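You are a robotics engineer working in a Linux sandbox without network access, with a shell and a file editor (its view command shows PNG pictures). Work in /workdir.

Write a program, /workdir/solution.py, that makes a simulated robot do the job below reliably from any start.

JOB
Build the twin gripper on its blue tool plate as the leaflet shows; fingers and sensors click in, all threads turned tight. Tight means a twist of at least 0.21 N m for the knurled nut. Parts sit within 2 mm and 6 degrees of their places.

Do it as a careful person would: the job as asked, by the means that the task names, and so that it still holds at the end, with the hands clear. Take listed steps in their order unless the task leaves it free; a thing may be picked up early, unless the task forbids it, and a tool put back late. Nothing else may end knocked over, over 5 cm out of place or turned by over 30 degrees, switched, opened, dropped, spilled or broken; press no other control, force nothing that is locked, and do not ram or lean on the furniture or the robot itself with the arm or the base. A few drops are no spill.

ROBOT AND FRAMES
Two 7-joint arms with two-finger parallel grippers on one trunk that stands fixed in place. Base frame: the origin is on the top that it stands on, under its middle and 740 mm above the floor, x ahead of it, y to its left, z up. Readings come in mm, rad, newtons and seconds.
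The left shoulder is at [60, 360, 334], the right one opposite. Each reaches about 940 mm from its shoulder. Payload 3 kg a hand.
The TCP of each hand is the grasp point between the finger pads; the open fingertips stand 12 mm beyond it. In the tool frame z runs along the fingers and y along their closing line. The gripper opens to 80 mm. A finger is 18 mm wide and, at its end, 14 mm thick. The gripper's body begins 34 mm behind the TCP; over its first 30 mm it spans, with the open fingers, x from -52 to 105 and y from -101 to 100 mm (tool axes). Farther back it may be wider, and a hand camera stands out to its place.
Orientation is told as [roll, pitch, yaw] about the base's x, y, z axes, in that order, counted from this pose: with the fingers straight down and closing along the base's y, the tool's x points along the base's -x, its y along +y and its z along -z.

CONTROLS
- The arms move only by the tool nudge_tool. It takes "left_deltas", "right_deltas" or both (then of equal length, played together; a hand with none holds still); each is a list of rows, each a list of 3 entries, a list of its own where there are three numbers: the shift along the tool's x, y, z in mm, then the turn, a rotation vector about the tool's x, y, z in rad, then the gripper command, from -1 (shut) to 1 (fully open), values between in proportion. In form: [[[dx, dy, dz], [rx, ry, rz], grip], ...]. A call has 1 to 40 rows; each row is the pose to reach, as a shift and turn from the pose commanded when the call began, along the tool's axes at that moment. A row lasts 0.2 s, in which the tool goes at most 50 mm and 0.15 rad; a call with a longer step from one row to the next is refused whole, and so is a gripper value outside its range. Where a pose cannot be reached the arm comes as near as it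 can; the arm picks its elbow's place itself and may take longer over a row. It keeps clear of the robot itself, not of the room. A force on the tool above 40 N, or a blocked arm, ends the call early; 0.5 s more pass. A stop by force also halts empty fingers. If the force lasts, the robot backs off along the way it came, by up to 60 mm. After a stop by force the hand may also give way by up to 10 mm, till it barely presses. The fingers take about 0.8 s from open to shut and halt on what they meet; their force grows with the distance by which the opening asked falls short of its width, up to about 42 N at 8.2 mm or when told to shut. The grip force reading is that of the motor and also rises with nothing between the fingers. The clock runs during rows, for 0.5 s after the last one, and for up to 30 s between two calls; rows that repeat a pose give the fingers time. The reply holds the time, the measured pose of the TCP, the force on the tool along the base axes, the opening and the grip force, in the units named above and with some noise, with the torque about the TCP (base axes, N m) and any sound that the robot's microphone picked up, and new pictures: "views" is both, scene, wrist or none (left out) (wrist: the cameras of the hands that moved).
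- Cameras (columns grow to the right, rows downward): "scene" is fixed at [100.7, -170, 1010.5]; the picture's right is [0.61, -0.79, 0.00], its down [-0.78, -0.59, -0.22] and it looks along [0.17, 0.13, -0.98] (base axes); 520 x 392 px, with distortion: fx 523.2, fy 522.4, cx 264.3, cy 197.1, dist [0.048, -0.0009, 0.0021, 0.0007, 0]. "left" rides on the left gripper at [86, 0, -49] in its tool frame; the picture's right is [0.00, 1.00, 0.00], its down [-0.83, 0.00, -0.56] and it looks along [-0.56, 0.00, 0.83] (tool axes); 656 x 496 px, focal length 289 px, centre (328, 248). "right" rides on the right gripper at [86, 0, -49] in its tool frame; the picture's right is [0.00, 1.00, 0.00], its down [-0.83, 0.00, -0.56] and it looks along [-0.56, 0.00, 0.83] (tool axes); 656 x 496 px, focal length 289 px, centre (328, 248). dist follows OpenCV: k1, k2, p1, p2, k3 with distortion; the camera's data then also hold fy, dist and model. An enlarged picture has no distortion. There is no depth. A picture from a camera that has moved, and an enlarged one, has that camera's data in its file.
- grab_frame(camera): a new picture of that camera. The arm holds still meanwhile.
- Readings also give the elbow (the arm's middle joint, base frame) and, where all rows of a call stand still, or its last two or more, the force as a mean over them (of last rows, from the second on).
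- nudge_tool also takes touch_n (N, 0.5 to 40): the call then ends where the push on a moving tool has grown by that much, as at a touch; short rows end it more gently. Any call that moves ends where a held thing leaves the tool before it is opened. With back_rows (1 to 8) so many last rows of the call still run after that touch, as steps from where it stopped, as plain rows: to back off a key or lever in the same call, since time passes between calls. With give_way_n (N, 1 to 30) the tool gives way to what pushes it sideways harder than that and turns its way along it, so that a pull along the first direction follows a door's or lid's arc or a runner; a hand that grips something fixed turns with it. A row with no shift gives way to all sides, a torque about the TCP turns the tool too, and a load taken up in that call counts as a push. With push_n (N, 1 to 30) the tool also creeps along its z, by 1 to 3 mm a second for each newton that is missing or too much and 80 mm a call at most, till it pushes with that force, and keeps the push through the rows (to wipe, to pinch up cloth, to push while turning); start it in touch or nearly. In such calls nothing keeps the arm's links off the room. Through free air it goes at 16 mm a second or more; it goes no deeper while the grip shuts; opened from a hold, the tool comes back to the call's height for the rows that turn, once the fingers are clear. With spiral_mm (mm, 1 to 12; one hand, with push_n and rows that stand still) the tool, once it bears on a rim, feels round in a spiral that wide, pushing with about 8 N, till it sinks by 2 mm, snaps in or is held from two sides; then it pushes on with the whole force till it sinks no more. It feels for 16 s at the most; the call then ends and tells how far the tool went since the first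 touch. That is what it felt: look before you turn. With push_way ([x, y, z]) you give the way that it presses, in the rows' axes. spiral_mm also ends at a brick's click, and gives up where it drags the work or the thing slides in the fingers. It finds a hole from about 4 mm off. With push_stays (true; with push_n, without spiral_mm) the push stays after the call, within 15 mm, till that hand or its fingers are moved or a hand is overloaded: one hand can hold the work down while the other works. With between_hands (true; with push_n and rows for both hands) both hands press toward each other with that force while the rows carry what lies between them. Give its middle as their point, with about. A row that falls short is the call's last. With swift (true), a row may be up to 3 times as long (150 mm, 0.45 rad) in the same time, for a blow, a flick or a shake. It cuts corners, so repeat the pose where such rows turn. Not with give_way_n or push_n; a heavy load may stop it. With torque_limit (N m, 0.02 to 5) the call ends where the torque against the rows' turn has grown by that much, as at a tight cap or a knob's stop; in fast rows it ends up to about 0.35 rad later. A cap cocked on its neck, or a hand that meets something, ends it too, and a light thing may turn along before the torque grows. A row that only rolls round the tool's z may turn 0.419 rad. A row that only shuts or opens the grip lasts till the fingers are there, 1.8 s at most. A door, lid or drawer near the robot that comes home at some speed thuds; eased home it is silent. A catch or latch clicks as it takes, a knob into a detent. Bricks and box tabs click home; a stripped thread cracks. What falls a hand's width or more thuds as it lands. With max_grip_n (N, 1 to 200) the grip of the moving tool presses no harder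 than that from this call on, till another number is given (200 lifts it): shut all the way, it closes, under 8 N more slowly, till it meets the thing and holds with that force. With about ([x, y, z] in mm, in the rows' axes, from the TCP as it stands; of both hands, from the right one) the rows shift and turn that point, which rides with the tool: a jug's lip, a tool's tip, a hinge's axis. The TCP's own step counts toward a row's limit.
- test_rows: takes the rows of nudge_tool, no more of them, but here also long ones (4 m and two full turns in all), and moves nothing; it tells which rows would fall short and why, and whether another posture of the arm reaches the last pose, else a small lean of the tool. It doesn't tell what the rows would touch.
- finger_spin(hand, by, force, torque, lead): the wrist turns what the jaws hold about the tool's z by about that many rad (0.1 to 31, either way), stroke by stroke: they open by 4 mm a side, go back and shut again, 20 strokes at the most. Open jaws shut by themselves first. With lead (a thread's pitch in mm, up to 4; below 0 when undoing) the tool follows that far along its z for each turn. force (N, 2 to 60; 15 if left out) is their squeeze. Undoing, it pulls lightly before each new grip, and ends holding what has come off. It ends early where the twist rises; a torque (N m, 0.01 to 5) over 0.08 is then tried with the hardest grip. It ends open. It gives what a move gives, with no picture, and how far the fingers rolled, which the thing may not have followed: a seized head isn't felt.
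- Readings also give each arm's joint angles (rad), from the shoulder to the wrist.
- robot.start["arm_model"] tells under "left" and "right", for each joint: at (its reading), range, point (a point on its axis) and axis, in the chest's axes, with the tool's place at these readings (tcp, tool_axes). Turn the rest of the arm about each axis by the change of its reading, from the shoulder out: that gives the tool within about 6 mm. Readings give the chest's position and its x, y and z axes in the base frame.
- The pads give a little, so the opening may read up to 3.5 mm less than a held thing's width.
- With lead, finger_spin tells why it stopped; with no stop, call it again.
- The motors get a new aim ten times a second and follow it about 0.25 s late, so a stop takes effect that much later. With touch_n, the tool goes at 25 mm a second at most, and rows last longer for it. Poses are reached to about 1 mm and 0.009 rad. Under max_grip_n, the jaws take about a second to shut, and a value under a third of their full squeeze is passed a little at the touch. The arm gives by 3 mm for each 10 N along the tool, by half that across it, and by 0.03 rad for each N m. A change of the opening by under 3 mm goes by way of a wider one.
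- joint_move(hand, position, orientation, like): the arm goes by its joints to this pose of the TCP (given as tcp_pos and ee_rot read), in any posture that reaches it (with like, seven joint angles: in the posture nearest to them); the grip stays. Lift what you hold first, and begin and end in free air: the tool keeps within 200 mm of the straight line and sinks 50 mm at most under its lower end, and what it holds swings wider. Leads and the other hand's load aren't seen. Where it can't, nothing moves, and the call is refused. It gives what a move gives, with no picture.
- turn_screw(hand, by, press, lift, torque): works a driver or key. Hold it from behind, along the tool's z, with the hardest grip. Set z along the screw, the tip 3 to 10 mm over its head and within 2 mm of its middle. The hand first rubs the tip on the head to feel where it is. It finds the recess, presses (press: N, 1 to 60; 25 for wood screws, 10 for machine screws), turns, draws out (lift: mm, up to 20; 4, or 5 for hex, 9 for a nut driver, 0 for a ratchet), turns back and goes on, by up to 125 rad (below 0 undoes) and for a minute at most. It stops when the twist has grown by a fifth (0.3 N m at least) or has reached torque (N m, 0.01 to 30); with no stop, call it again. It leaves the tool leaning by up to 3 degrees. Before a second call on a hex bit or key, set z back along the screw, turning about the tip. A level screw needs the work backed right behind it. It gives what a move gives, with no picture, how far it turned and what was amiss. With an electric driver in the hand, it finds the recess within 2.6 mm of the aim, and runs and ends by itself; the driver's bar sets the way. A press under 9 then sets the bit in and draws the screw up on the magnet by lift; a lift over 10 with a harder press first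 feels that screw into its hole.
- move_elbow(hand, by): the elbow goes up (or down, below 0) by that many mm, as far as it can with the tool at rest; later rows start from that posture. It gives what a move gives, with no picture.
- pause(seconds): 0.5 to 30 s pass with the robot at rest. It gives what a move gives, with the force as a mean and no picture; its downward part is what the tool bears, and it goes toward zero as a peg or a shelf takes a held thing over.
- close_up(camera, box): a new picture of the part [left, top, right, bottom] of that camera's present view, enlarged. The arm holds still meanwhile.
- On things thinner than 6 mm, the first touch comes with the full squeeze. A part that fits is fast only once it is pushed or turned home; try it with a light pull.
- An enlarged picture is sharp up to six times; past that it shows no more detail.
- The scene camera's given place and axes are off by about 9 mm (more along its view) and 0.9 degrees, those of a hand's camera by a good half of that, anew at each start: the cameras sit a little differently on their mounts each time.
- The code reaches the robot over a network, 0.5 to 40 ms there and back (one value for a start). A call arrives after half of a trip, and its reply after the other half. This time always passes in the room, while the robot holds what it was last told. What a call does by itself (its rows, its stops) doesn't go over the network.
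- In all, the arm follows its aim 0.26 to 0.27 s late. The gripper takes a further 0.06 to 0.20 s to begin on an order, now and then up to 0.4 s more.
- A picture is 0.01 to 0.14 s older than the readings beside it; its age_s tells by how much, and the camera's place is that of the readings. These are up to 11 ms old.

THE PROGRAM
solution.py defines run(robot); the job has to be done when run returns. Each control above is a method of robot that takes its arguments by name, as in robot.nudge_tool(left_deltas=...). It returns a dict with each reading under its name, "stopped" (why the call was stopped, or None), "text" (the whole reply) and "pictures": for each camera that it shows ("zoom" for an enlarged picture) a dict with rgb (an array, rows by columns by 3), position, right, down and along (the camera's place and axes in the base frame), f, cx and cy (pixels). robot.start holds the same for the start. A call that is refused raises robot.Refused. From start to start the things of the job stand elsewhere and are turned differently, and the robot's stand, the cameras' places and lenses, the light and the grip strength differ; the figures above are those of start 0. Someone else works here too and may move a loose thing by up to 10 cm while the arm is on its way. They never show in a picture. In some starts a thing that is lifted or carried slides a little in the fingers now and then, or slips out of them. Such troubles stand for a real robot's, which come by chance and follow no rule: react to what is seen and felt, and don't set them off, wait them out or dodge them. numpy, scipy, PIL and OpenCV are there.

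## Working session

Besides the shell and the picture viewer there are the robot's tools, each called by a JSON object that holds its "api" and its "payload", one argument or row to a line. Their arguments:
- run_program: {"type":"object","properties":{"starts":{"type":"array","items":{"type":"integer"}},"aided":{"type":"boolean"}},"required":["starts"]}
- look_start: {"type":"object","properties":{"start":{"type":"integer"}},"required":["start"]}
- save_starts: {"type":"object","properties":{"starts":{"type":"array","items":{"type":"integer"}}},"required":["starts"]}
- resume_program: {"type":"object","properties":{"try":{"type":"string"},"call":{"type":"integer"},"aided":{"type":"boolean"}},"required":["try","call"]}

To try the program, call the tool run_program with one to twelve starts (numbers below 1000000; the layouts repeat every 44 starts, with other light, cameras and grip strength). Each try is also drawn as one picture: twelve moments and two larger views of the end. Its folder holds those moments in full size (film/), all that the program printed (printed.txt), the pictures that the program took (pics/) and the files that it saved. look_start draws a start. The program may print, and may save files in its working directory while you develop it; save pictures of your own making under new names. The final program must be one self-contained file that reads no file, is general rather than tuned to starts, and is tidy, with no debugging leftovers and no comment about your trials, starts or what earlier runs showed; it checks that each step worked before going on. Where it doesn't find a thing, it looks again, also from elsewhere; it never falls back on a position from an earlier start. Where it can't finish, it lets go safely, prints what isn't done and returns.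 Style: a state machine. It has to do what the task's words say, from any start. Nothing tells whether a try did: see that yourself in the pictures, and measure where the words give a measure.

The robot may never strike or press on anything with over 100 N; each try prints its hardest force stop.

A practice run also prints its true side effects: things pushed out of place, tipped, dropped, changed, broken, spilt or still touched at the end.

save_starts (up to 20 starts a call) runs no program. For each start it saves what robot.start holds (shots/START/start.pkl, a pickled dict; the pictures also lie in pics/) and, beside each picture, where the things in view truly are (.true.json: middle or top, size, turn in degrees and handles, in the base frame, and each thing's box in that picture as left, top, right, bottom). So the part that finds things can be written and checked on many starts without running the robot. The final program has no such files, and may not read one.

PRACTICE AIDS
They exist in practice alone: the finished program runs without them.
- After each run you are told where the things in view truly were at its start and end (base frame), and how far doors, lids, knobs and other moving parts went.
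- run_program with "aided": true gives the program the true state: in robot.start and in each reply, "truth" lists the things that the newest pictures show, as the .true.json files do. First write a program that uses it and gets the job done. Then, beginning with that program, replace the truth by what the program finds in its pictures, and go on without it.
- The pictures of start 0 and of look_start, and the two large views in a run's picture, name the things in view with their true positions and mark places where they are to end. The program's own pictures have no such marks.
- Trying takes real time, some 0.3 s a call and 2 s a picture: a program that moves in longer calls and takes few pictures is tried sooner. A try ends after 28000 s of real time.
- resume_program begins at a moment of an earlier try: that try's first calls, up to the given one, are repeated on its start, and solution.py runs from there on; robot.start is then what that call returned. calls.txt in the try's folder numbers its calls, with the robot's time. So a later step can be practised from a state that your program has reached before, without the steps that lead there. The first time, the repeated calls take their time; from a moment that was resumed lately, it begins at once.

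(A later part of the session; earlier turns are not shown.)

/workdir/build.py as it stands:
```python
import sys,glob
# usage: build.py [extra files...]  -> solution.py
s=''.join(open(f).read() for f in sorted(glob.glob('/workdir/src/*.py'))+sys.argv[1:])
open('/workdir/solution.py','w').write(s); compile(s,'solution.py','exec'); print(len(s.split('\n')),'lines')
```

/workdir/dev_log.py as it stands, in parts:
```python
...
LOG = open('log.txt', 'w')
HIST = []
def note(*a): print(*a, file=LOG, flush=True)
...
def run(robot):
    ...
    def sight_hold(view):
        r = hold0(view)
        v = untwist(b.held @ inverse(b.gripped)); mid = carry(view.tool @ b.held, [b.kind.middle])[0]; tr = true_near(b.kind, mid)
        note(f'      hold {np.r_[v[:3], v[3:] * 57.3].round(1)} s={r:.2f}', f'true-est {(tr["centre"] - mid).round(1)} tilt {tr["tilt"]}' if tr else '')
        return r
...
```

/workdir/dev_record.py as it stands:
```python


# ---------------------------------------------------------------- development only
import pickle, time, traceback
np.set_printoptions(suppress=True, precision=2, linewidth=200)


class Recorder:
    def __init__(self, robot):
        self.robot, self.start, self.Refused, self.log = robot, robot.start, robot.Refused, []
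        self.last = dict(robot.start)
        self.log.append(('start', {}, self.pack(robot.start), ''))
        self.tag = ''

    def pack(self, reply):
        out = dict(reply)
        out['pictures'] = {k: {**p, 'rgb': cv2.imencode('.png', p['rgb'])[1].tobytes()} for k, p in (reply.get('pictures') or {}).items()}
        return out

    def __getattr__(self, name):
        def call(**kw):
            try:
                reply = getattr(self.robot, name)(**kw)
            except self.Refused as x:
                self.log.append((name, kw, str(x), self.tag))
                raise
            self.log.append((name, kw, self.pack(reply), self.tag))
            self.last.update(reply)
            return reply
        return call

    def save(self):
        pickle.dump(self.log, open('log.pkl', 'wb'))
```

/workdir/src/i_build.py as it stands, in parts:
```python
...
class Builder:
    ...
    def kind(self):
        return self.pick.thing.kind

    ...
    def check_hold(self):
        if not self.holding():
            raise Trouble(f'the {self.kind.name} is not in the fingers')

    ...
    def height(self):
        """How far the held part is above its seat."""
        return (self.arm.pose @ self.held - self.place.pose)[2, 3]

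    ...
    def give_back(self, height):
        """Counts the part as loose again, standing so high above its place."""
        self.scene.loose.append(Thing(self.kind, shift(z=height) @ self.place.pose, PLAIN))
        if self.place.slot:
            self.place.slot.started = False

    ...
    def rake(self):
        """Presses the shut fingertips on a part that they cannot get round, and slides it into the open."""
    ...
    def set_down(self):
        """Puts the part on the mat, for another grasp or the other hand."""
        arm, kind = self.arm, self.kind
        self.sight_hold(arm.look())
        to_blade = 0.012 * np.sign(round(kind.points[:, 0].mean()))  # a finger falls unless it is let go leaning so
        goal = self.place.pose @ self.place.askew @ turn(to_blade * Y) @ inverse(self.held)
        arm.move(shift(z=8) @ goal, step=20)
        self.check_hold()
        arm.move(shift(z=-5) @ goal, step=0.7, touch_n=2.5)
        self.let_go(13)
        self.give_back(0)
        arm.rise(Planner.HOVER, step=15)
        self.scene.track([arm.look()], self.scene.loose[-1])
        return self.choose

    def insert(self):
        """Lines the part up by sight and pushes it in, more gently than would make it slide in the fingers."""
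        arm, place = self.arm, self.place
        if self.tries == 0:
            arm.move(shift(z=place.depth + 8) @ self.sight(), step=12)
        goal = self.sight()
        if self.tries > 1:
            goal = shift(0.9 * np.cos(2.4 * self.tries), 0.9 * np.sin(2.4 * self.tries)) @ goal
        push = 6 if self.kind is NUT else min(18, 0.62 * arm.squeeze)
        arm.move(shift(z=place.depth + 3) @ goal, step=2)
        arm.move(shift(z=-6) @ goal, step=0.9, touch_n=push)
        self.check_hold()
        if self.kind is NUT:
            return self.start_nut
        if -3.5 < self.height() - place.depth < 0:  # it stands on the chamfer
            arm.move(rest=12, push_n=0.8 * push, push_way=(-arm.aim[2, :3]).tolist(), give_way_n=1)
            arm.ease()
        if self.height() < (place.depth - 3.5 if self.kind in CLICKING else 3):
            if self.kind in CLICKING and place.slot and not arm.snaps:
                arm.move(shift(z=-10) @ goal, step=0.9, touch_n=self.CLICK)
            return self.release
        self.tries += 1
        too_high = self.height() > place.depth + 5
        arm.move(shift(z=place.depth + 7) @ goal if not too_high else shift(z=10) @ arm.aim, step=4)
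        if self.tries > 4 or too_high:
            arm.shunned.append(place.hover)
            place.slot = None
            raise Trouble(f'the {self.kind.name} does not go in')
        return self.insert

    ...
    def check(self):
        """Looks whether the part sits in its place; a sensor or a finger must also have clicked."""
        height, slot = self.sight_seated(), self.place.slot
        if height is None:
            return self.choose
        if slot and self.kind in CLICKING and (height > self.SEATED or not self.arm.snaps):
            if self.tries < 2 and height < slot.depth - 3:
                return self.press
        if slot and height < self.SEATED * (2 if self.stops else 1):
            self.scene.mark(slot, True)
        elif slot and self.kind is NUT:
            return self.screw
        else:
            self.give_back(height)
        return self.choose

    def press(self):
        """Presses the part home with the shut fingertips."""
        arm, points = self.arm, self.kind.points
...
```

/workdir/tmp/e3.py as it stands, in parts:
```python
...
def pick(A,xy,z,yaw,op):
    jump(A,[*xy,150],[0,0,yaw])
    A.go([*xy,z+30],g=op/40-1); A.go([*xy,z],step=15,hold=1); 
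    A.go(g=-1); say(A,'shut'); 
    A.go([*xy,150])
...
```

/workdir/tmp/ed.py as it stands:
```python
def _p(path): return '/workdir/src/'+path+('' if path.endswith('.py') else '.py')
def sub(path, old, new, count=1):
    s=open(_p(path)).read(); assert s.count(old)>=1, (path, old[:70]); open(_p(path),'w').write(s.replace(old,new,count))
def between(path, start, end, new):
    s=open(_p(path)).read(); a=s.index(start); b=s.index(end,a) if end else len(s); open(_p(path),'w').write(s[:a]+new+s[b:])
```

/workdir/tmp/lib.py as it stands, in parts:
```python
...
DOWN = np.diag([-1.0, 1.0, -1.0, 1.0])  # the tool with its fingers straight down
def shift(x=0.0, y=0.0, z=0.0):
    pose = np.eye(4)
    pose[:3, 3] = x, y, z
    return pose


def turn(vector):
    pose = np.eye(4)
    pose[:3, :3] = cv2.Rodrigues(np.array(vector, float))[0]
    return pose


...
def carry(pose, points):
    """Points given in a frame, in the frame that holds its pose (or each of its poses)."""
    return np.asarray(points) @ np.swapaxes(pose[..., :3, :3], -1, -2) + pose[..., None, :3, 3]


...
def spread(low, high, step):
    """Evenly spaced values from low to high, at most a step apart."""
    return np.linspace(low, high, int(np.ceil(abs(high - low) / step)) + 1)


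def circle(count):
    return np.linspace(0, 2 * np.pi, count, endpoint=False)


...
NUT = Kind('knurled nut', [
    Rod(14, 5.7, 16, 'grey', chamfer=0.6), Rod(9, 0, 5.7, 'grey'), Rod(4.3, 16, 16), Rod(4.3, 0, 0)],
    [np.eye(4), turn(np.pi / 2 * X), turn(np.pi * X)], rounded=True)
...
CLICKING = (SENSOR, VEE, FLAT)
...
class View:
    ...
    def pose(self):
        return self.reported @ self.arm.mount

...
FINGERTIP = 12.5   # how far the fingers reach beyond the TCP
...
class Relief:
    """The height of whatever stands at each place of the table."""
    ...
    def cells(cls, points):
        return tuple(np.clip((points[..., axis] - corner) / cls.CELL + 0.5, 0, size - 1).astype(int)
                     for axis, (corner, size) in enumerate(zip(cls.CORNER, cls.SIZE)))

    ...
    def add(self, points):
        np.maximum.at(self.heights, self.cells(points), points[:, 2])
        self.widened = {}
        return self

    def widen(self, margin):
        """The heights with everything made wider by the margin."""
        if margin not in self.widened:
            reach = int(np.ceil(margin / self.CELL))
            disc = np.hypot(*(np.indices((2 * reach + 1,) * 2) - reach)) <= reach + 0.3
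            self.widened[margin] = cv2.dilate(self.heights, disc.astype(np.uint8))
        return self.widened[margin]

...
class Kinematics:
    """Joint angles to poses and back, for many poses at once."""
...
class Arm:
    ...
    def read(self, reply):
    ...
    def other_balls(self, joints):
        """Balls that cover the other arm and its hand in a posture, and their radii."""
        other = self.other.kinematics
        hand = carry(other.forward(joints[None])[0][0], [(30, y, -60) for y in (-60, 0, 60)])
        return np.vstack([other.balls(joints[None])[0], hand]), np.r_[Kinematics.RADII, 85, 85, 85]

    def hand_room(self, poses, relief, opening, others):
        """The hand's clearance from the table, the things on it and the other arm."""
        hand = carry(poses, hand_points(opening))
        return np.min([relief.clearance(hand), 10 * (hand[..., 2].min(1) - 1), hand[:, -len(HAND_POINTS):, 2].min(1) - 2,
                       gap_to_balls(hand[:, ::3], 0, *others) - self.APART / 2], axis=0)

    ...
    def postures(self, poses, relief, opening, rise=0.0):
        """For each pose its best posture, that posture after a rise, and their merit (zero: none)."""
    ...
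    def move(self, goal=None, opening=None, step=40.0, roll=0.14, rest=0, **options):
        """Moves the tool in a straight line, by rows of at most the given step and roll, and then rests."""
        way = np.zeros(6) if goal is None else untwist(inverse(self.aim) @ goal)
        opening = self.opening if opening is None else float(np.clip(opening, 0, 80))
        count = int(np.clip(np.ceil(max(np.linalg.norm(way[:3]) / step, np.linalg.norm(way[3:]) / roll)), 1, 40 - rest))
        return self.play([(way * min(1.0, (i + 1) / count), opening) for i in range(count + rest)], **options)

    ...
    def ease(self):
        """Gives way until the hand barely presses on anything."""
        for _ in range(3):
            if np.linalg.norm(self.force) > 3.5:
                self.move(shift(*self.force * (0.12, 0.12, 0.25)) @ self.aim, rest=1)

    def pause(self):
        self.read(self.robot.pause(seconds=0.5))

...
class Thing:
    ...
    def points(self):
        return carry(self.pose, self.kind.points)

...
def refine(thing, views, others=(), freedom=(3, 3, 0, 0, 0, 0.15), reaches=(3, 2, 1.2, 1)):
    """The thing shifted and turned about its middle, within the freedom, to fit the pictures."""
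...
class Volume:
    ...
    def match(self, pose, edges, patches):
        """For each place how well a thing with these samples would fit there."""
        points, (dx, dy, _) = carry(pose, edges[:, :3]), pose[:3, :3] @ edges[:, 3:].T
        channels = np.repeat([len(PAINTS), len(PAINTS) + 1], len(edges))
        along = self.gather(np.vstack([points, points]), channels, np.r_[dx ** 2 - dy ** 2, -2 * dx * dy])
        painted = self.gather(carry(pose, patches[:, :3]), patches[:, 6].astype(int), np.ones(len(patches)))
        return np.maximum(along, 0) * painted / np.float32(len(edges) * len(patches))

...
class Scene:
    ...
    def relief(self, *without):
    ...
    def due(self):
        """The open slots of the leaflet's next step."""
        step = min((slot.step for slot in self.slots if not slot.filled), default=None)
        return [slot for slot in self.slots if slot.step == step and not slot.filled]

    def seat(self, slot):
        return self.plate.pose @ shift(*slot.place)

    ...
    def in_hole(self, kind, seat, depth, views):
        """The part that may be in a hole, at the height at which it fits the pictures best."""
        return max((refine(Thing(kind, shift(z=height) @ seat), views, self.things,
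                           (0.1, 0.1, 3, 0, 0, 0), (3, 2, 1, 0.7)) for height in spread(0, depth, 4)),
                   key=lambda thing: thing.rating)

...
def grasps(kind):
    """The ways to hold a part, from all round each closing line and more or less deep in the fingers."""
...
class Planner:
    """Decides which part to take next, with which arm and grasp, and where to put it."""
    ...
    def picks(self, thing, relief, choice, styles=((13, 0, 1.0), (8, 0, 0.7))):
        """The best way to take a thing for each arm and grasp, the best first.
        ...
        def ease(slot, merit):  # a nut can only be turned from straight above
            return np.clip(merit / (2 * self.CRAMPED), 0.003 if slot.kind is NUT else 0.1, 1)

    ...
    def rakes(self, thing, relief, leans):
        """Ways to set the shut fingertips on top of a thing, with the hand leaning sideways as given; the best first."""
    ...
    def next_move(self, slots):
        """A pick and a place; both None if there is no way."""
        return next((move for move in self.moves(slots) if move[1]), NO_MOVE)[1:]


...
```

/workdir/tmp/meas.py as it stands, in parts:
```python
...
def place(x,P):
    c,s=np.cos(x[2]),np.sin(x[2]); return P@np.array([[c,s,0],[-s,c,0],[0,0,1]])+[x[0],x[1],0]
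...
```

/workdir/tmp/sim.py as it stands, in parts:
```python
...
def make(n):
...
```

View /workdir/runs/033_start302/film.png

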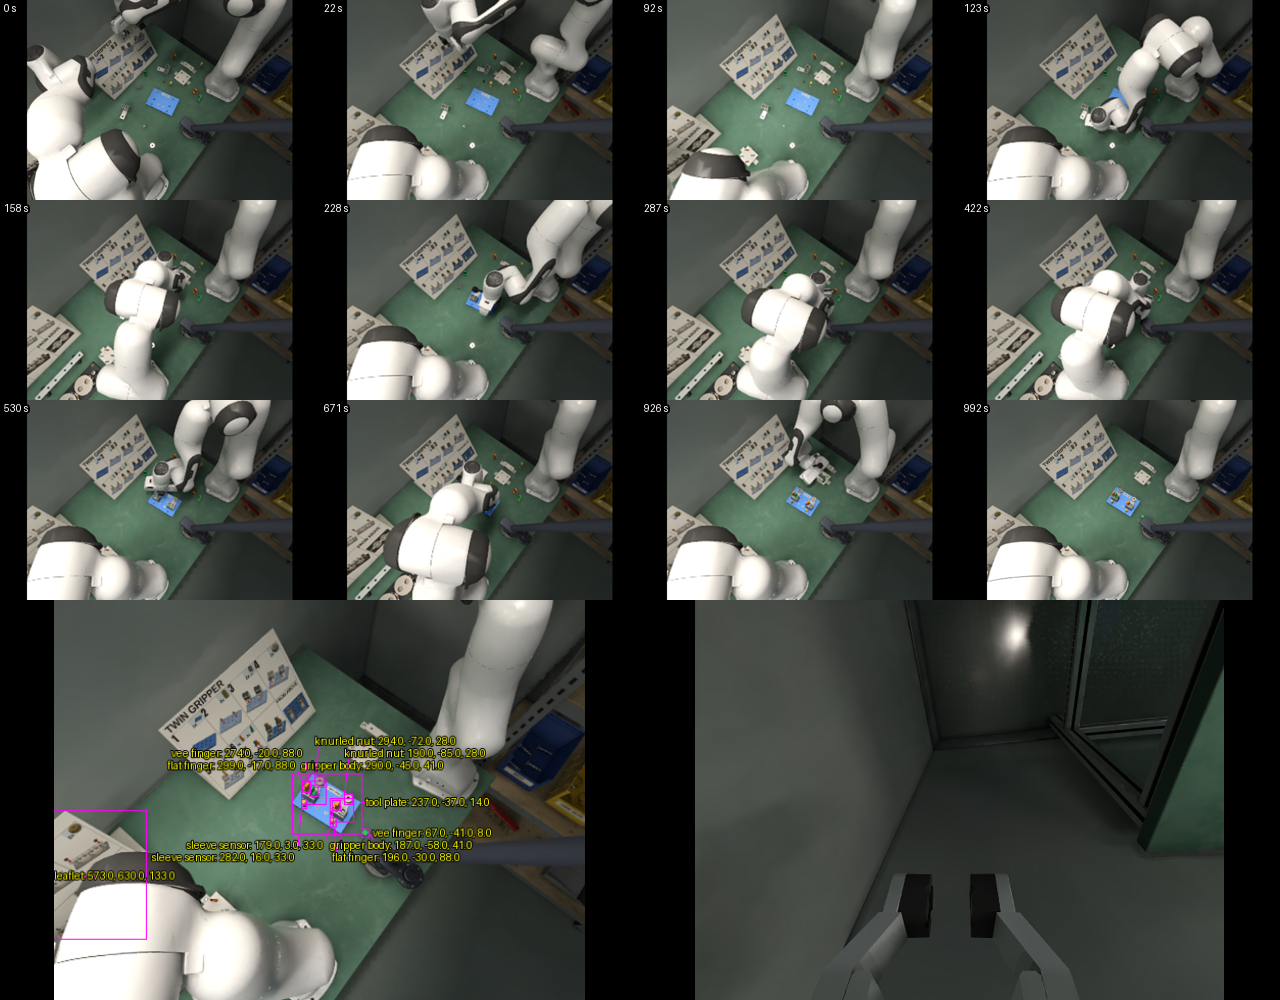

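```bash
cd /workdir/tmp; cat > t83.py <<'EOF'
from data import *
from sim import make
arms,S=make(sys.argv[1]); P=Planner(S,arms)
for a in arms: a.joints=Kinematics.PARKED.copy()
for th in S.loose:
    R=S.relief(th); print(th.kind.name,th.middle,th.pose[:3,2],'picks',[(p.arm.side,round(np.degrees(p.grasp.lean)),p.grasp.width,round(p.merit,2)) for p in P.picks(th,R,grasps(th.kind))][:8])
    for leans in ((0,),(-.35,.35)):
        rk=P.rakes(th,R,leans); print(len(rk),[(p.arm.side,(p.pose@p.grasp.pose)[:3,3].round(),(p.pose@p.grasp.pose)[:3,2],round(p.merit,2)) for p in rk[:3]])
    t0=time.time(); m=P.rake(th); print(m[0],m[2] and m[2].pose[:3,3]-th.pose[:3,3],time.time()-t0)
    m=P.next_move(S.due()); print(m[0] and (m[0].arm.side,m[0].opening,m[1].pose[:3,3]))
EOF
timeout 500 python t83.py /workdir/runs/033_start302/last.pkl
```

```text
vee finger [ 66.65 -40.95   8.  ] [1.   0.07 0.  ] picks []
0 []
0 []
0.0 None 0.9466726779937744
None
```

```bash
cd /workdir/tmp; cat > t84.py <<'EOF'
from data import *
from sim import make
arms,S=make(sys.argv[1]); P=Planner(S,arms)
for a in arms: a.joints=Kinematics.PARKED.copy()
thing=S.loose[0]; relief=S.relief(thing)
for share in (0.27,0.5,0.75,0.93):
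  for leans in ((0,),(-.35,.35),(-.6,.6)):
    tops = carry(thing.pose, np.outer((share,), thing.kind.points[:, 2].max() * Z)).round()
    tops[:, 2] = Relief().add(thing.points).widen(4)[Relief.cells(tops)]
    ways = list(itertools.product(np.unique(tops, axis=0), circle(24), spread(-1, 1, 0.25), leans, (-2.5, 0, 2.5)))
    tools = np.array([shift(*top) @ turn(yaw * Z) @ DOWN @ shift(aside) @ turn(tilt * Y) @ turn(lean * X)
                          @ shift(9 * np.sign(tilt), -8 * np.sign(lean), -FINGERTIP) for top, yaw, tilt, lean, aside in ways])
    out=[]
    for arm in arms:
        hr=arm.hand_room(tools,relief,0,arm.other_balls(Kinematics.PARKED))
        _,h,m=arm.postures(tools,relief,0,75); _,h,m0=arm.postures(tools,relief,0,0)
        out.append((arm.side,(hr>=2).sum(),(m0>0).sum(),(m>0).sum(),m.max().round(2)))
    print(tops,leans,*[' '.join(map(str,o)) for o in out],[np.round(ways[i][1:4],2) for i in np.flatnonzero(hr>=2)[:3]])
EOF
timeout 500 python t84.py /workdir/runs/033_start302/last.pkl
```

```text
[[ 54. -42.  16.]] (0,) left 0 0 0 0.0 right 0 0 0 0.0 []
[[ 54. -42.  16.]] (-0.35, 0.35) left 1 0 0 0.0 right 1 0 0 0.0 [array([ 4.97,  1.  , -0.35])]
[[ 54. -42.  16.]] (-0.6, 0.6) left 0 0 0 0.0 right 0 0 0 0.0 []
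[[ 67. -41.   8.]] (0,) left 0 0 0 0.0 right 0 0 0 0.0 []
[[ 67. -41.   8.]] (-0.35, 0.35) left 0 0 0 0.0 right 0 0 0 0.0 []
[[ 67. -41.   8.]] (-0.6, 0.6) left 0 0 0 0.0 right 0 0 0 0.0 []
[[ 80. -40.   8.]] (0,) left 0 0 0 0.0 right 0 0 0 0.0 []
[[ 80. -40.   8.]] (-0.35, 0.35) left 0 0 0 0.0 right 0 0 0 0.0 []
[[ 80. -40.   8.]] (-0.6, 0.6) left 0 0 0 0.0 right 0 0 0 0.0 []
[[ 89. -39.   8.]] (0,) left 0 0 0 0.0 right 0 0 0 0.0 []
[[ 89. -39.   8.]] (-0.35, 0.35) left 1 0 0 0.0 right 1 1 1 0.14 [array([ 0.  ,  0.25, -0.35])]
[[ 89. -39.   8.]] (-0.6, 0.6) left 0 0 0 0.0 right 0 0 0 0.0 []
```

```bash
cd /workdir/tmp; cat > t85.py <<'EOF'
import re,glob,numpy as np,collections
C=collections.defaultdict(list); bad=[]; nosnap=[]
for d in sorted(glob.glob('/workdir/runs/03[1-9]_start*')):
    L=open(d+'/log.txt').read().split('\n')
    for i,l in enumerate(L):
        m=re.match(r'   PLAN (\w+) (.*?) at .* lean (\d+) w(\d+).*-> (.*?) m\d',l)
        if m: kind=m[2].replace(' finger','').split()[-1]; info=(m[3],m[4],m[5][:5])
        m=re.match(r'      hold (\[.*?\]) s=(\S+) true-est \[(.*?)\]',l)
        if m:
            e=np.array(m[3].split(),float); s=float(m[2]); C[kind].append(s)
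            if s<0.6 or abs(e[2])>2.4 or np.hypot(*e[:2])>3.2: bad.append((d[-3:],i,kind,*info,' '.join(m[1].split()),s,e))
        if 'touch26' in l and 'part-place' in l:
            nosnap.append((d[-3:],kind,'snap' in l,any('snap' in x for x in L[i+1:i+4]),[x.split('dz')[1][:40] for x in L[i:i+12] if 'seated' in x][:1]))
for k,v in C.items(): print(k,len(v),np.percentile(v,[1,5,25,50]).round(2))
for b in bad: print(*b)
print(len(nosnap),sum(x[2] for x in nosnap)); [print(*x) for x in nosnap if not x[2]]
EOF
python t85.py | cut -c1-150 | head -90
```

```text
bush 161 [0.67 0.74 0.8  0.83]
body 133 [0.74 0.82 0.85 0.87]
nut 127 [0.48 0.59 0.66 0.71]
sensor 137 [0.48 0.65 0.69 0.73]
vee 244 [0.5  0.67 0.75 0.78]
flat 192 [0.51 0.7  0.77 0.81]
176 119 nut 0 28 the k [-0.4 0.2 0. -0. -0.1 -0. ] 0.58 [-0.5  1.  -0.9]
176 122 nut 0 28 the k [-0.3 0.1 -0. -0. -0.1 -0. ] 0.56 [-0.1  1.   0.1]
176 455 flat 75 8 stand [-2.8 0.1 1.1 -0. -0.3 0. ] 0.74 [0.4 0.9 2.5]
176 481 flat 0 16 the f [-1.6 0.2 -0. 0. 0.2 -0. ] 0.51 [-0.1  2.2  1.5]
178 243 nut 30 28 [354. [-0.1 -0.1 0.1 0. 0.1 -0. ] 0.46 [-0.2 -0.8 -0.2]
178 273 nut 0 28 the k [ 0. -0.5 0. 0. 0.3 0. ] 0.53 [-0.1  0.7  0.6]
187 401 sensor 105 14 [327. [0.1 0.5 0.3 0. 4.2 0.1] 0.43 [ 4.  -0.7  0.6]
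194 258 nut 0 28 the k [ 0.2 -0.4 -0. 0. 0. 0. ] 0.59 [0.6 0.1 0.2]
194 423 flat 0 16 the f [ 0.3 -0.5 0. 0.1 0.1 -0. ] 0.34 [ 0.2 -0.1 -0.6]
242 496 vee 68 8 stand [-0.3 0. -0.7 -0. 0. 0. ] 0.68 [-1.1  0.6 -2.5]
242 505 vee 68 8 stand [-0.8 -0. 0.1 -0. 3.8 0. ] 0.68 [ 0.7  1.2 -2.5]
242 511 vee 68 8 stand [-6. 0.1 3.3 -0. -0.4 0. ] 0.68 [0.3 0.7 3.9]
243 398 vee 30 16 the v [ 0.3 0.1 0.2 -0. 0.2 0. ] 0.58 [ 0.6  1.2 -0.3]
245 448 flat 60 8 stand [-2. 0. 0.9 0. -3.4 -0. ] 0.85 [-2.5 -0.1  2.6]
245 451 flat 60 8 stand [-2.1 0. 0.9 0. -3.4 -0. ] 0.85 [-1.7 -0.1  2.5]
245 457 flat 60 8 stand [-3.2 -0. 1.7 0. -3. -0. ] 0.85 [-1.7 -0.4  4.6]
247 61 bush 90 19 [466. [ 0.1 -0. 0. 0. 0. -0. ] 0.54 [ 0.8 -1.1  0.1]
247 103 bush 68 12 [470. [-7.5 0.1 5.2 -0. 5.3 -0. ] 0.89 [0.6 0.7 8.2]
248 132 nut 0 28 the k [-0.5 -0.3 -0. 0. -0. -0. ] 0.57 [1.4 0.2 0.1]
249 450 vee 75 8 stand [-2.6 0. 1. -0. -0. 0. ] 0.85 [-0.2 -0.1  2.5]
249 471 vee 75 8 stand [-4.7 0. 1.8 0. -3.8 -0. ] 0.76 [-1.8 -0.4  5.4]
250 92 body 0 46 the g [ 0.6 -0.1 -0. 0.1 2.2 -0.1] 0.75 [2.9 2.3 1.6]
250 95 body 0 46 the g [ 0.5 -0.1 -0. 0.1 2.4 -0.1] 0.73 [2.9 2.  1.7]
251 522 vee 23 16 stand [-3.2 -0.1 8.1 0. -1.9 -0. ] 0.79 [-0.1  2.8  9.2]
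252 111 body 90 46 [125. [ 0.4 -0.1 3.8 -0. 6.3 -0. ] 0.44 [-0.   0.8  1. ]
253 399 vee 68 16 stand [-9.1 -0. 5.2 0. 4.3 -0. ] 0.81 [-0.1  0.1  9.1]
267 342 vee 45 16 the v [-3.1 -0. 2.3 -0. 1. 0. ] 0.82 [ 0.4 -0.4  3.3]
269 520 vee 0 16 the v [ 0.2 -0.7 0. -0. 0.1 -0. ] 0.48 [ 0.8 -1.2 -0.3]
273 478 vee 0 16 the v [-0. 0.7 0. 0. -0. 0. ] 0.5 [-0.6  0.1  0.4]
277 398 sensor 75 14 [264. [-12.8 -0. 3.4 0. -4.6 -0. ] 0.09 [-25.1 -15.1  27.8]
277 524 flat 0 16 the f [ 0.6 -0. 0. 0.1 -0.1 -0. ] 0.46 [-0.4 -0.7 -0.6]
277 552 vee 90 53 [488. [ 0. -0.3 -0. 0. 0. 0. ] 0.25 [ 1.  -0.3  0.4]
285 305 sensor 0 14 the s [-0. 0.2 0. -0. -0.1 0. ] 0.58 [-1.2 -0.2  0. ]
302 96 nut 0 28 the k [-0.8 -0.4 -0. 0. -0.1 0. ] 0.46 [-0.8  1.6  0.6]
302 479 vee 75 8 stand [-2.8 0. 1. -0. 0.4 0. ] 0.79 [0.2 0.4 2.8]
302 500 vee 0 16 the v [ 0.4 -1. -0. 0.1 0.2 -0. ] 0.51 [-1.1  1.4  4.7]
302 503 vee 0 16 the v [ 0.1 -0.9 1.4 0.2 6.1 -0. ] 0.61 [0.6 1.6 5.2]
306 311 flat 0 8 the f [ 0.4 -0. 0. -0. -0.2 -0. ] 0.58 [ 1.7 -0.  -0.4]
306 335 flat 45 8 the f [-1.9 0. 1.8 0. 5.6 -0. ] 0.91 [-2.3  0.6  2.6]
306 366 vee 68 8 stand [-2.4 0.1 0.7 -0. -6.1 0. ] 0.81 [-3.4 -0.5  3.8]
306 369 vee 68 8 stand [-2.6 -0. 0.9 0. 0.1 -0. ] 0.76 [-0.5  0.6  2.6]
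306 445 vee 68 16 stand [-2.2 0.1 0.9 -0. 2.1 0. ] 0.9 [-0.7  0.4  3. ]
1 0
302 vee False False [' 1.24 r=0.00 true [61.0, 114.0] yaw 7.0 ']
```

```bash
cd /workdir; sed -n 392,406p runs/032_start253/log.txt | cut -c1-160; sed -n 515,530p runs/032_start251/log.txt | cut -c1-160;  sed -n 98,110p runs/032_start247/log.txt | cut -c1-160
```

```text
   PLAN right vee finger at [366. -24.   8.] up0.0 lean 68 w16 open 29 m0.06 q[ 0.7  0.4  0.1  2.2  0.3  0.9 -2.7] -> stand m0.50 stroke 0 cpu 9
== approach call 402 t=778 real=864 cpu=84
== grip call 406 t=788 real=869 cpu=84
== deliver call 411 t=795 real=873 cpu=84
== insert call 413 t=801 real=878 cpu=84
      hold [-3.3  0.   1.3  0.   4.9 -0. ] s=0.84 true-est [0.5 0.5 2.2] tilt 5
      stand d [0.1 0.4] -0.1 r=0.96
   mv#414  part-place [ 0.9  1.4 18.5] F [-0.5  0.6 -0.8] w14.7 sq36 
      hold [-9.1 -0.   5.2  0.   4.3 -0. ] s=0.81 true-est [-0.1  0.1  9.1] tilt 0
      stand d [-0.3 -0.2] 0.0 r=0.97
   mv#416  part-place [ 0.7 -0.5 11.1] F [ 0.5 -0.5  0.1] w14.7 sq36 
   mv#417 touch18 part-place [-0.  -0.9 -6.4] F [-0.1 -0.2  4.2] w14.7 sq36 
== release call 418 t=808 real=884 cpu=84
   mv#418  part-place [ 0.  -1.  -6.5] F [-0.5 -0.2  0.5] w14.7 sq36 
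   mv#419  part-place [ 0.  -1.  -6.6] F [-1.   0.3  0.1] w22.8 sq0 
      stand d [0.2 0.2] 0.2 r=0.97
   mv#570  part-place [-0.7  2.2 17.2] F [0.1 0.1 0.2] w15.3 sq39 
      hold [-0.4  0.3 -0.2 -0.1  0.2  0. ] s=0.81 true-est [0.2 0.4 0.5] tilt 1
      stand d [-0.5 -0.3] -0.2 r=0.97
   mv#572  part-place [ 0.1 -1.1 11.8] F [ 0.   0.3 -0.3] w15.3 sq38 
   mv#573 touch18 part-place [ 0.8 -2.9  7.1] F [-0.1 -0.8  0.8] w15.2 sq38 row 18 (left): touch was asked; the commanded pose
   mv#574  part-place [ 0.7 -1.8 15.9] F [0.7 0.5 0.1] w15.2 sq40 
== insert call 575 t=1078 real=1410 cpu=145
      hold [-3.2 -0.1  8.1  0.  -1.9 -0. ] s=0.79 true-est [-0.1  2.8  9.2] tilt 5
      stand d [0.4 0.3] 0.2 r=0.96
   mv#576  part-place [-0.3  0.6 12.3] F [-0.8 -0.4 -0.5] w15.2 sq39 
   mv#577 touch18 part-place [ 0.5  0.  -0.9] F [-1.3  1.2 11.3] w15.2 sq39 
== release call 578 t=1084 real=1416 cpu=145
   mv#578  part-place [ 0.5 -0.1 -0.8] F [ 0.5 -0.3  5.6] w15.2 sq39 
   mv#579  part-place [ 0.4  0.3 -0.6] F [ 0.7 -1.4  3.5] w15.2 sq39 
   mv#580  part-place [ 0.2  0.3 -0.6] F [ 0.3 -1.7  2.4] w15.2 sq38 
== choose call 183 t=459 real=1075 cpu=321
   PLAN right centring bush at [408. 200.   6.] up0.0 lean 68 w12 open 25 m0.23 q[ 0.7  0.6  0.2  1.9  0.5  0.5 -1.6] -> [470. 318.] m0.62 stroke 0 cpu 144
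== approach call 183 t=459 real=1220 cpu=398
== grip call 186 t=492 real=1231 cpu=399
== deliver call 191 t=500 real=1235 cpu=399
== set_down call 193 t=503 real=1238 cpu=399
      hold [-7.5  0.1  5.2 -0.   5.3 -0. ] s=0.89 true-est [0.6 0.7 8.2] tilt 15
   mv#194  part-place [ 0.3  0.8 11. ] F [-0.2  0.  -1. ] w10.7 sq21 
   mv#195 touch2.5 part-place [ 0.9  0.9 -2.8] F [ 0.2 -0.1  0.1] w10.7 sq21 
   mv#196  part-place [ 0.7  0.9 -2.9] F [ 0.3  0.3 -0.6] w24.7 sq0 
   mv#197  tool [ 79.7   0.1 -24.1   0.3 -20.7  -0.1] F [-0.4 -0.4 -0.2] w24.7 sq0 
== choose call 199 t=512 real=1243 cpu=399
   PLAN left centring bush at [464. 318.  10.] up1.0 lean 15 w12 open 25 m0.37 q[ 0.3  0.1 -0.2  2.6 -0.5  0.5 -0.9] -> the centring bush on the left m0.39 stro
```

```bash
cd /workdir/tmp; cat > e2.py <<'EOF'
from ed import *
between('i_build', "        push = 6 if self.kind is NUT", "        self.tries += 1\n        too_high", '''        push = 6 if self.kind is NUT else min(18, 0.62 * arm.squeeze)
        arm.move(shift(z=place.depth + 3) @ goal, step=2)
        arm.move(shift(z=-10) @ goal, step=0.9, touch_n=push)
        self.check_hold()
        if self.kind is NUT:
            return self.start_nut
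        if -3.5 < self.height() - place.depth < 0:  # it stands on the chamfer, which will guide it
            arm.move(rest=12, push_n=0.8 * push, push_way=(-arm.aim[2, :3]).tolist(), give_way_n=1)
        arm.ease()
        silent = self.kind in CLICKING and place.slot and not arm.snaps
        if self.height() < (place.depth - 3.5 if self.kind in CLICKING else 4) and not (silent and self.tries < 2):
            return self.release
''')
sub('i_build', "arm.move(shift(z=-5) @ goal, step=0.7, touch_n=2.5)", "arm.move(shift(z=-10) @ goal, step=0.7, touch_n=2.5)")
sub('i_build', """        else:
            self.give_back(height)
        return self.choose

    def press""", """        else:
            self.give_back(height * (height > 3))
        return self.choose

    def press""")
sub('g_scene', """        return max((refine(Thing(kind, shift(z=height) @ seat), views, self.things,
                           (0.1, 0.1, 3, 0, 0, 0), (3, 2, 1, 0.7)) for height in spread(0, depth, 4)),
                   key=lambda thing: thing.rating)""", """        return max((refine(Thing(kind, shift(z=height) @ seat), views, self.things,
                           (0.1, 0.1, 3, 0, 0, 0), (3, 2, 1, 0.7)) for height in spread(0, depth, 4)),
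                   key=lambda thing: thing.rating - 0.1 * (thing.pose[2, 3] < seat[2, 3] - 2))""")
EOF
python e2.py; cd ..; python - <<'EOF'
s=open('dev_log.py').read()
s=s.replace("""        note(f'      hold {""","""        HOLDS.append((len(robot.log) - 1, b.kind.name, b.gripped, b.held, b.tries, b.pick.grasp.lean, b.pick.grasp.width, tr, robot.tag)); pickle.dump(HOLDS, open('holds.pkl', 'wb'))
        note(f'      hold {""").replace("HIST = []","HIST = []; HOLDS = []")
open('dev_log.py','w').write(s)
EOF
sed -n '/def insert/,/def release/p' src/i_build.py; grep -h "touch.*part-place" runs/033_start2*/log.txt | grep -c snap; grep -h -A3 "touch.*part-place" runs/033_start2*/log.txt | grep -v touch | grep snap | cut -c1-120 | head -20
```

```text
    def insert(self):
        """Lines the part up by sight and pushes it in, more gently than would make it slide in the fingers."""
        arm, place = self.arm, self.place
        if self.tries == 0:
            arm.move(shift(z=place.depth + 8) @ self.sight(), step=12)
        goal = self.sight()
        if self.tries > 1:
            goal = shift(0.9 * np.cos(2.4 * self.tries), 0.9 * np.sin(2.4 * self.tries)) @ goal
        push = 6 if self.kind is NUT else min(18, 0.62 * arm.squeeze)
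        arm.move(shift(z=place.depth + 3) @ goal, step=2)
        arm.move(shift(z=-10) @ goal, step=0.9, touch_n=push)
        self.check_hold()
        if self.kind is NUT:
            return self.start_nut
        if -3.5 < self.height() - place.depth < 0:  # it stands on the chamfer, which will guide it
            arm.move(rest=12, push_n=0.8 * push, push_way=(-arm.aim[2, :3]).tolist(), give_way_n=1)
        arm.ease()
        silent = self.kind in CLICKING and place.slot and not arm.snaps
        if self.height() < (place.depth - 3.5 if self.kind in CLICKING else 4) and not (silent and self.tries < 2):
            return self.release
        self.tries += 1
        too_high = self.height() > place.depth + 5
        arm.move(shift(z=place.depth + 7) @ goal if not too_high else shift(z=10) @ arm.aim, step=4)
        if self.tries > 4 or too_high:
            arm.shunned.append(place.hover)
            place.slot = None
            raise Trouble(f'the {self.kind.name} does not go in')
        return self.insert

    def release(self):
52
   mv#308 push_14.4 give_1 part-place [-0.1 -0.   0. ] F [ 0.5 -0.8 14.9] w12.8 sq41  heard: snap
   mv#442 push_10.9 give_1 part-place [-1.2 -0.2  0.2] F [-1.6  2.5 12.6] w15.6 sq22  heard: snap
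   mv#348 push_14.4 give_1 part-place [-0.6 -0.8  0.4] F [ 1.2 -0.2 14.1] w7.3 sq35  heard: snap
   mv#434 push_10.9 give_1 part-place [-0.2  0.1 -0.3] F [-1.8 -1.5 11.4] w7.3 sq22  heard: snap
   mv#373 push_14.4 give_1 part-place [-1.1 -0.5  0.1] F [-0.8  1.6 14.9] w7.1 sq43  heard: snap
   mv#502 push_14.4 give_1 part-place [-0.6 -0.9 -0.1] F [ 1.3 -0.4 15.7] w15.5 sq31  heard: snap
   mv#355 push_10.9 give_1 part-place [ 0.2 -0.5 -0.4] F [-0.1  0.6  9.3] w15.8 sq22  heard: snap
   mv#418 push_11.1 give_1 part-place [ 0.1 -0.9 -0.4] F [-1.4 -0.7 11.1] w15.4 sq23  heard: snap
```

```bash
cd /workdir/tmp; cat > e3.py <<'EOF'
from ed import *
sub('i_build', """        arm.ease()
        silent =""", """        arm.ease()
        arm.pause()
        silent =""")
EOF
python e3.py; cd ..; python build.py dev_record.py dev_log.py
```

```text
2530 lines
```

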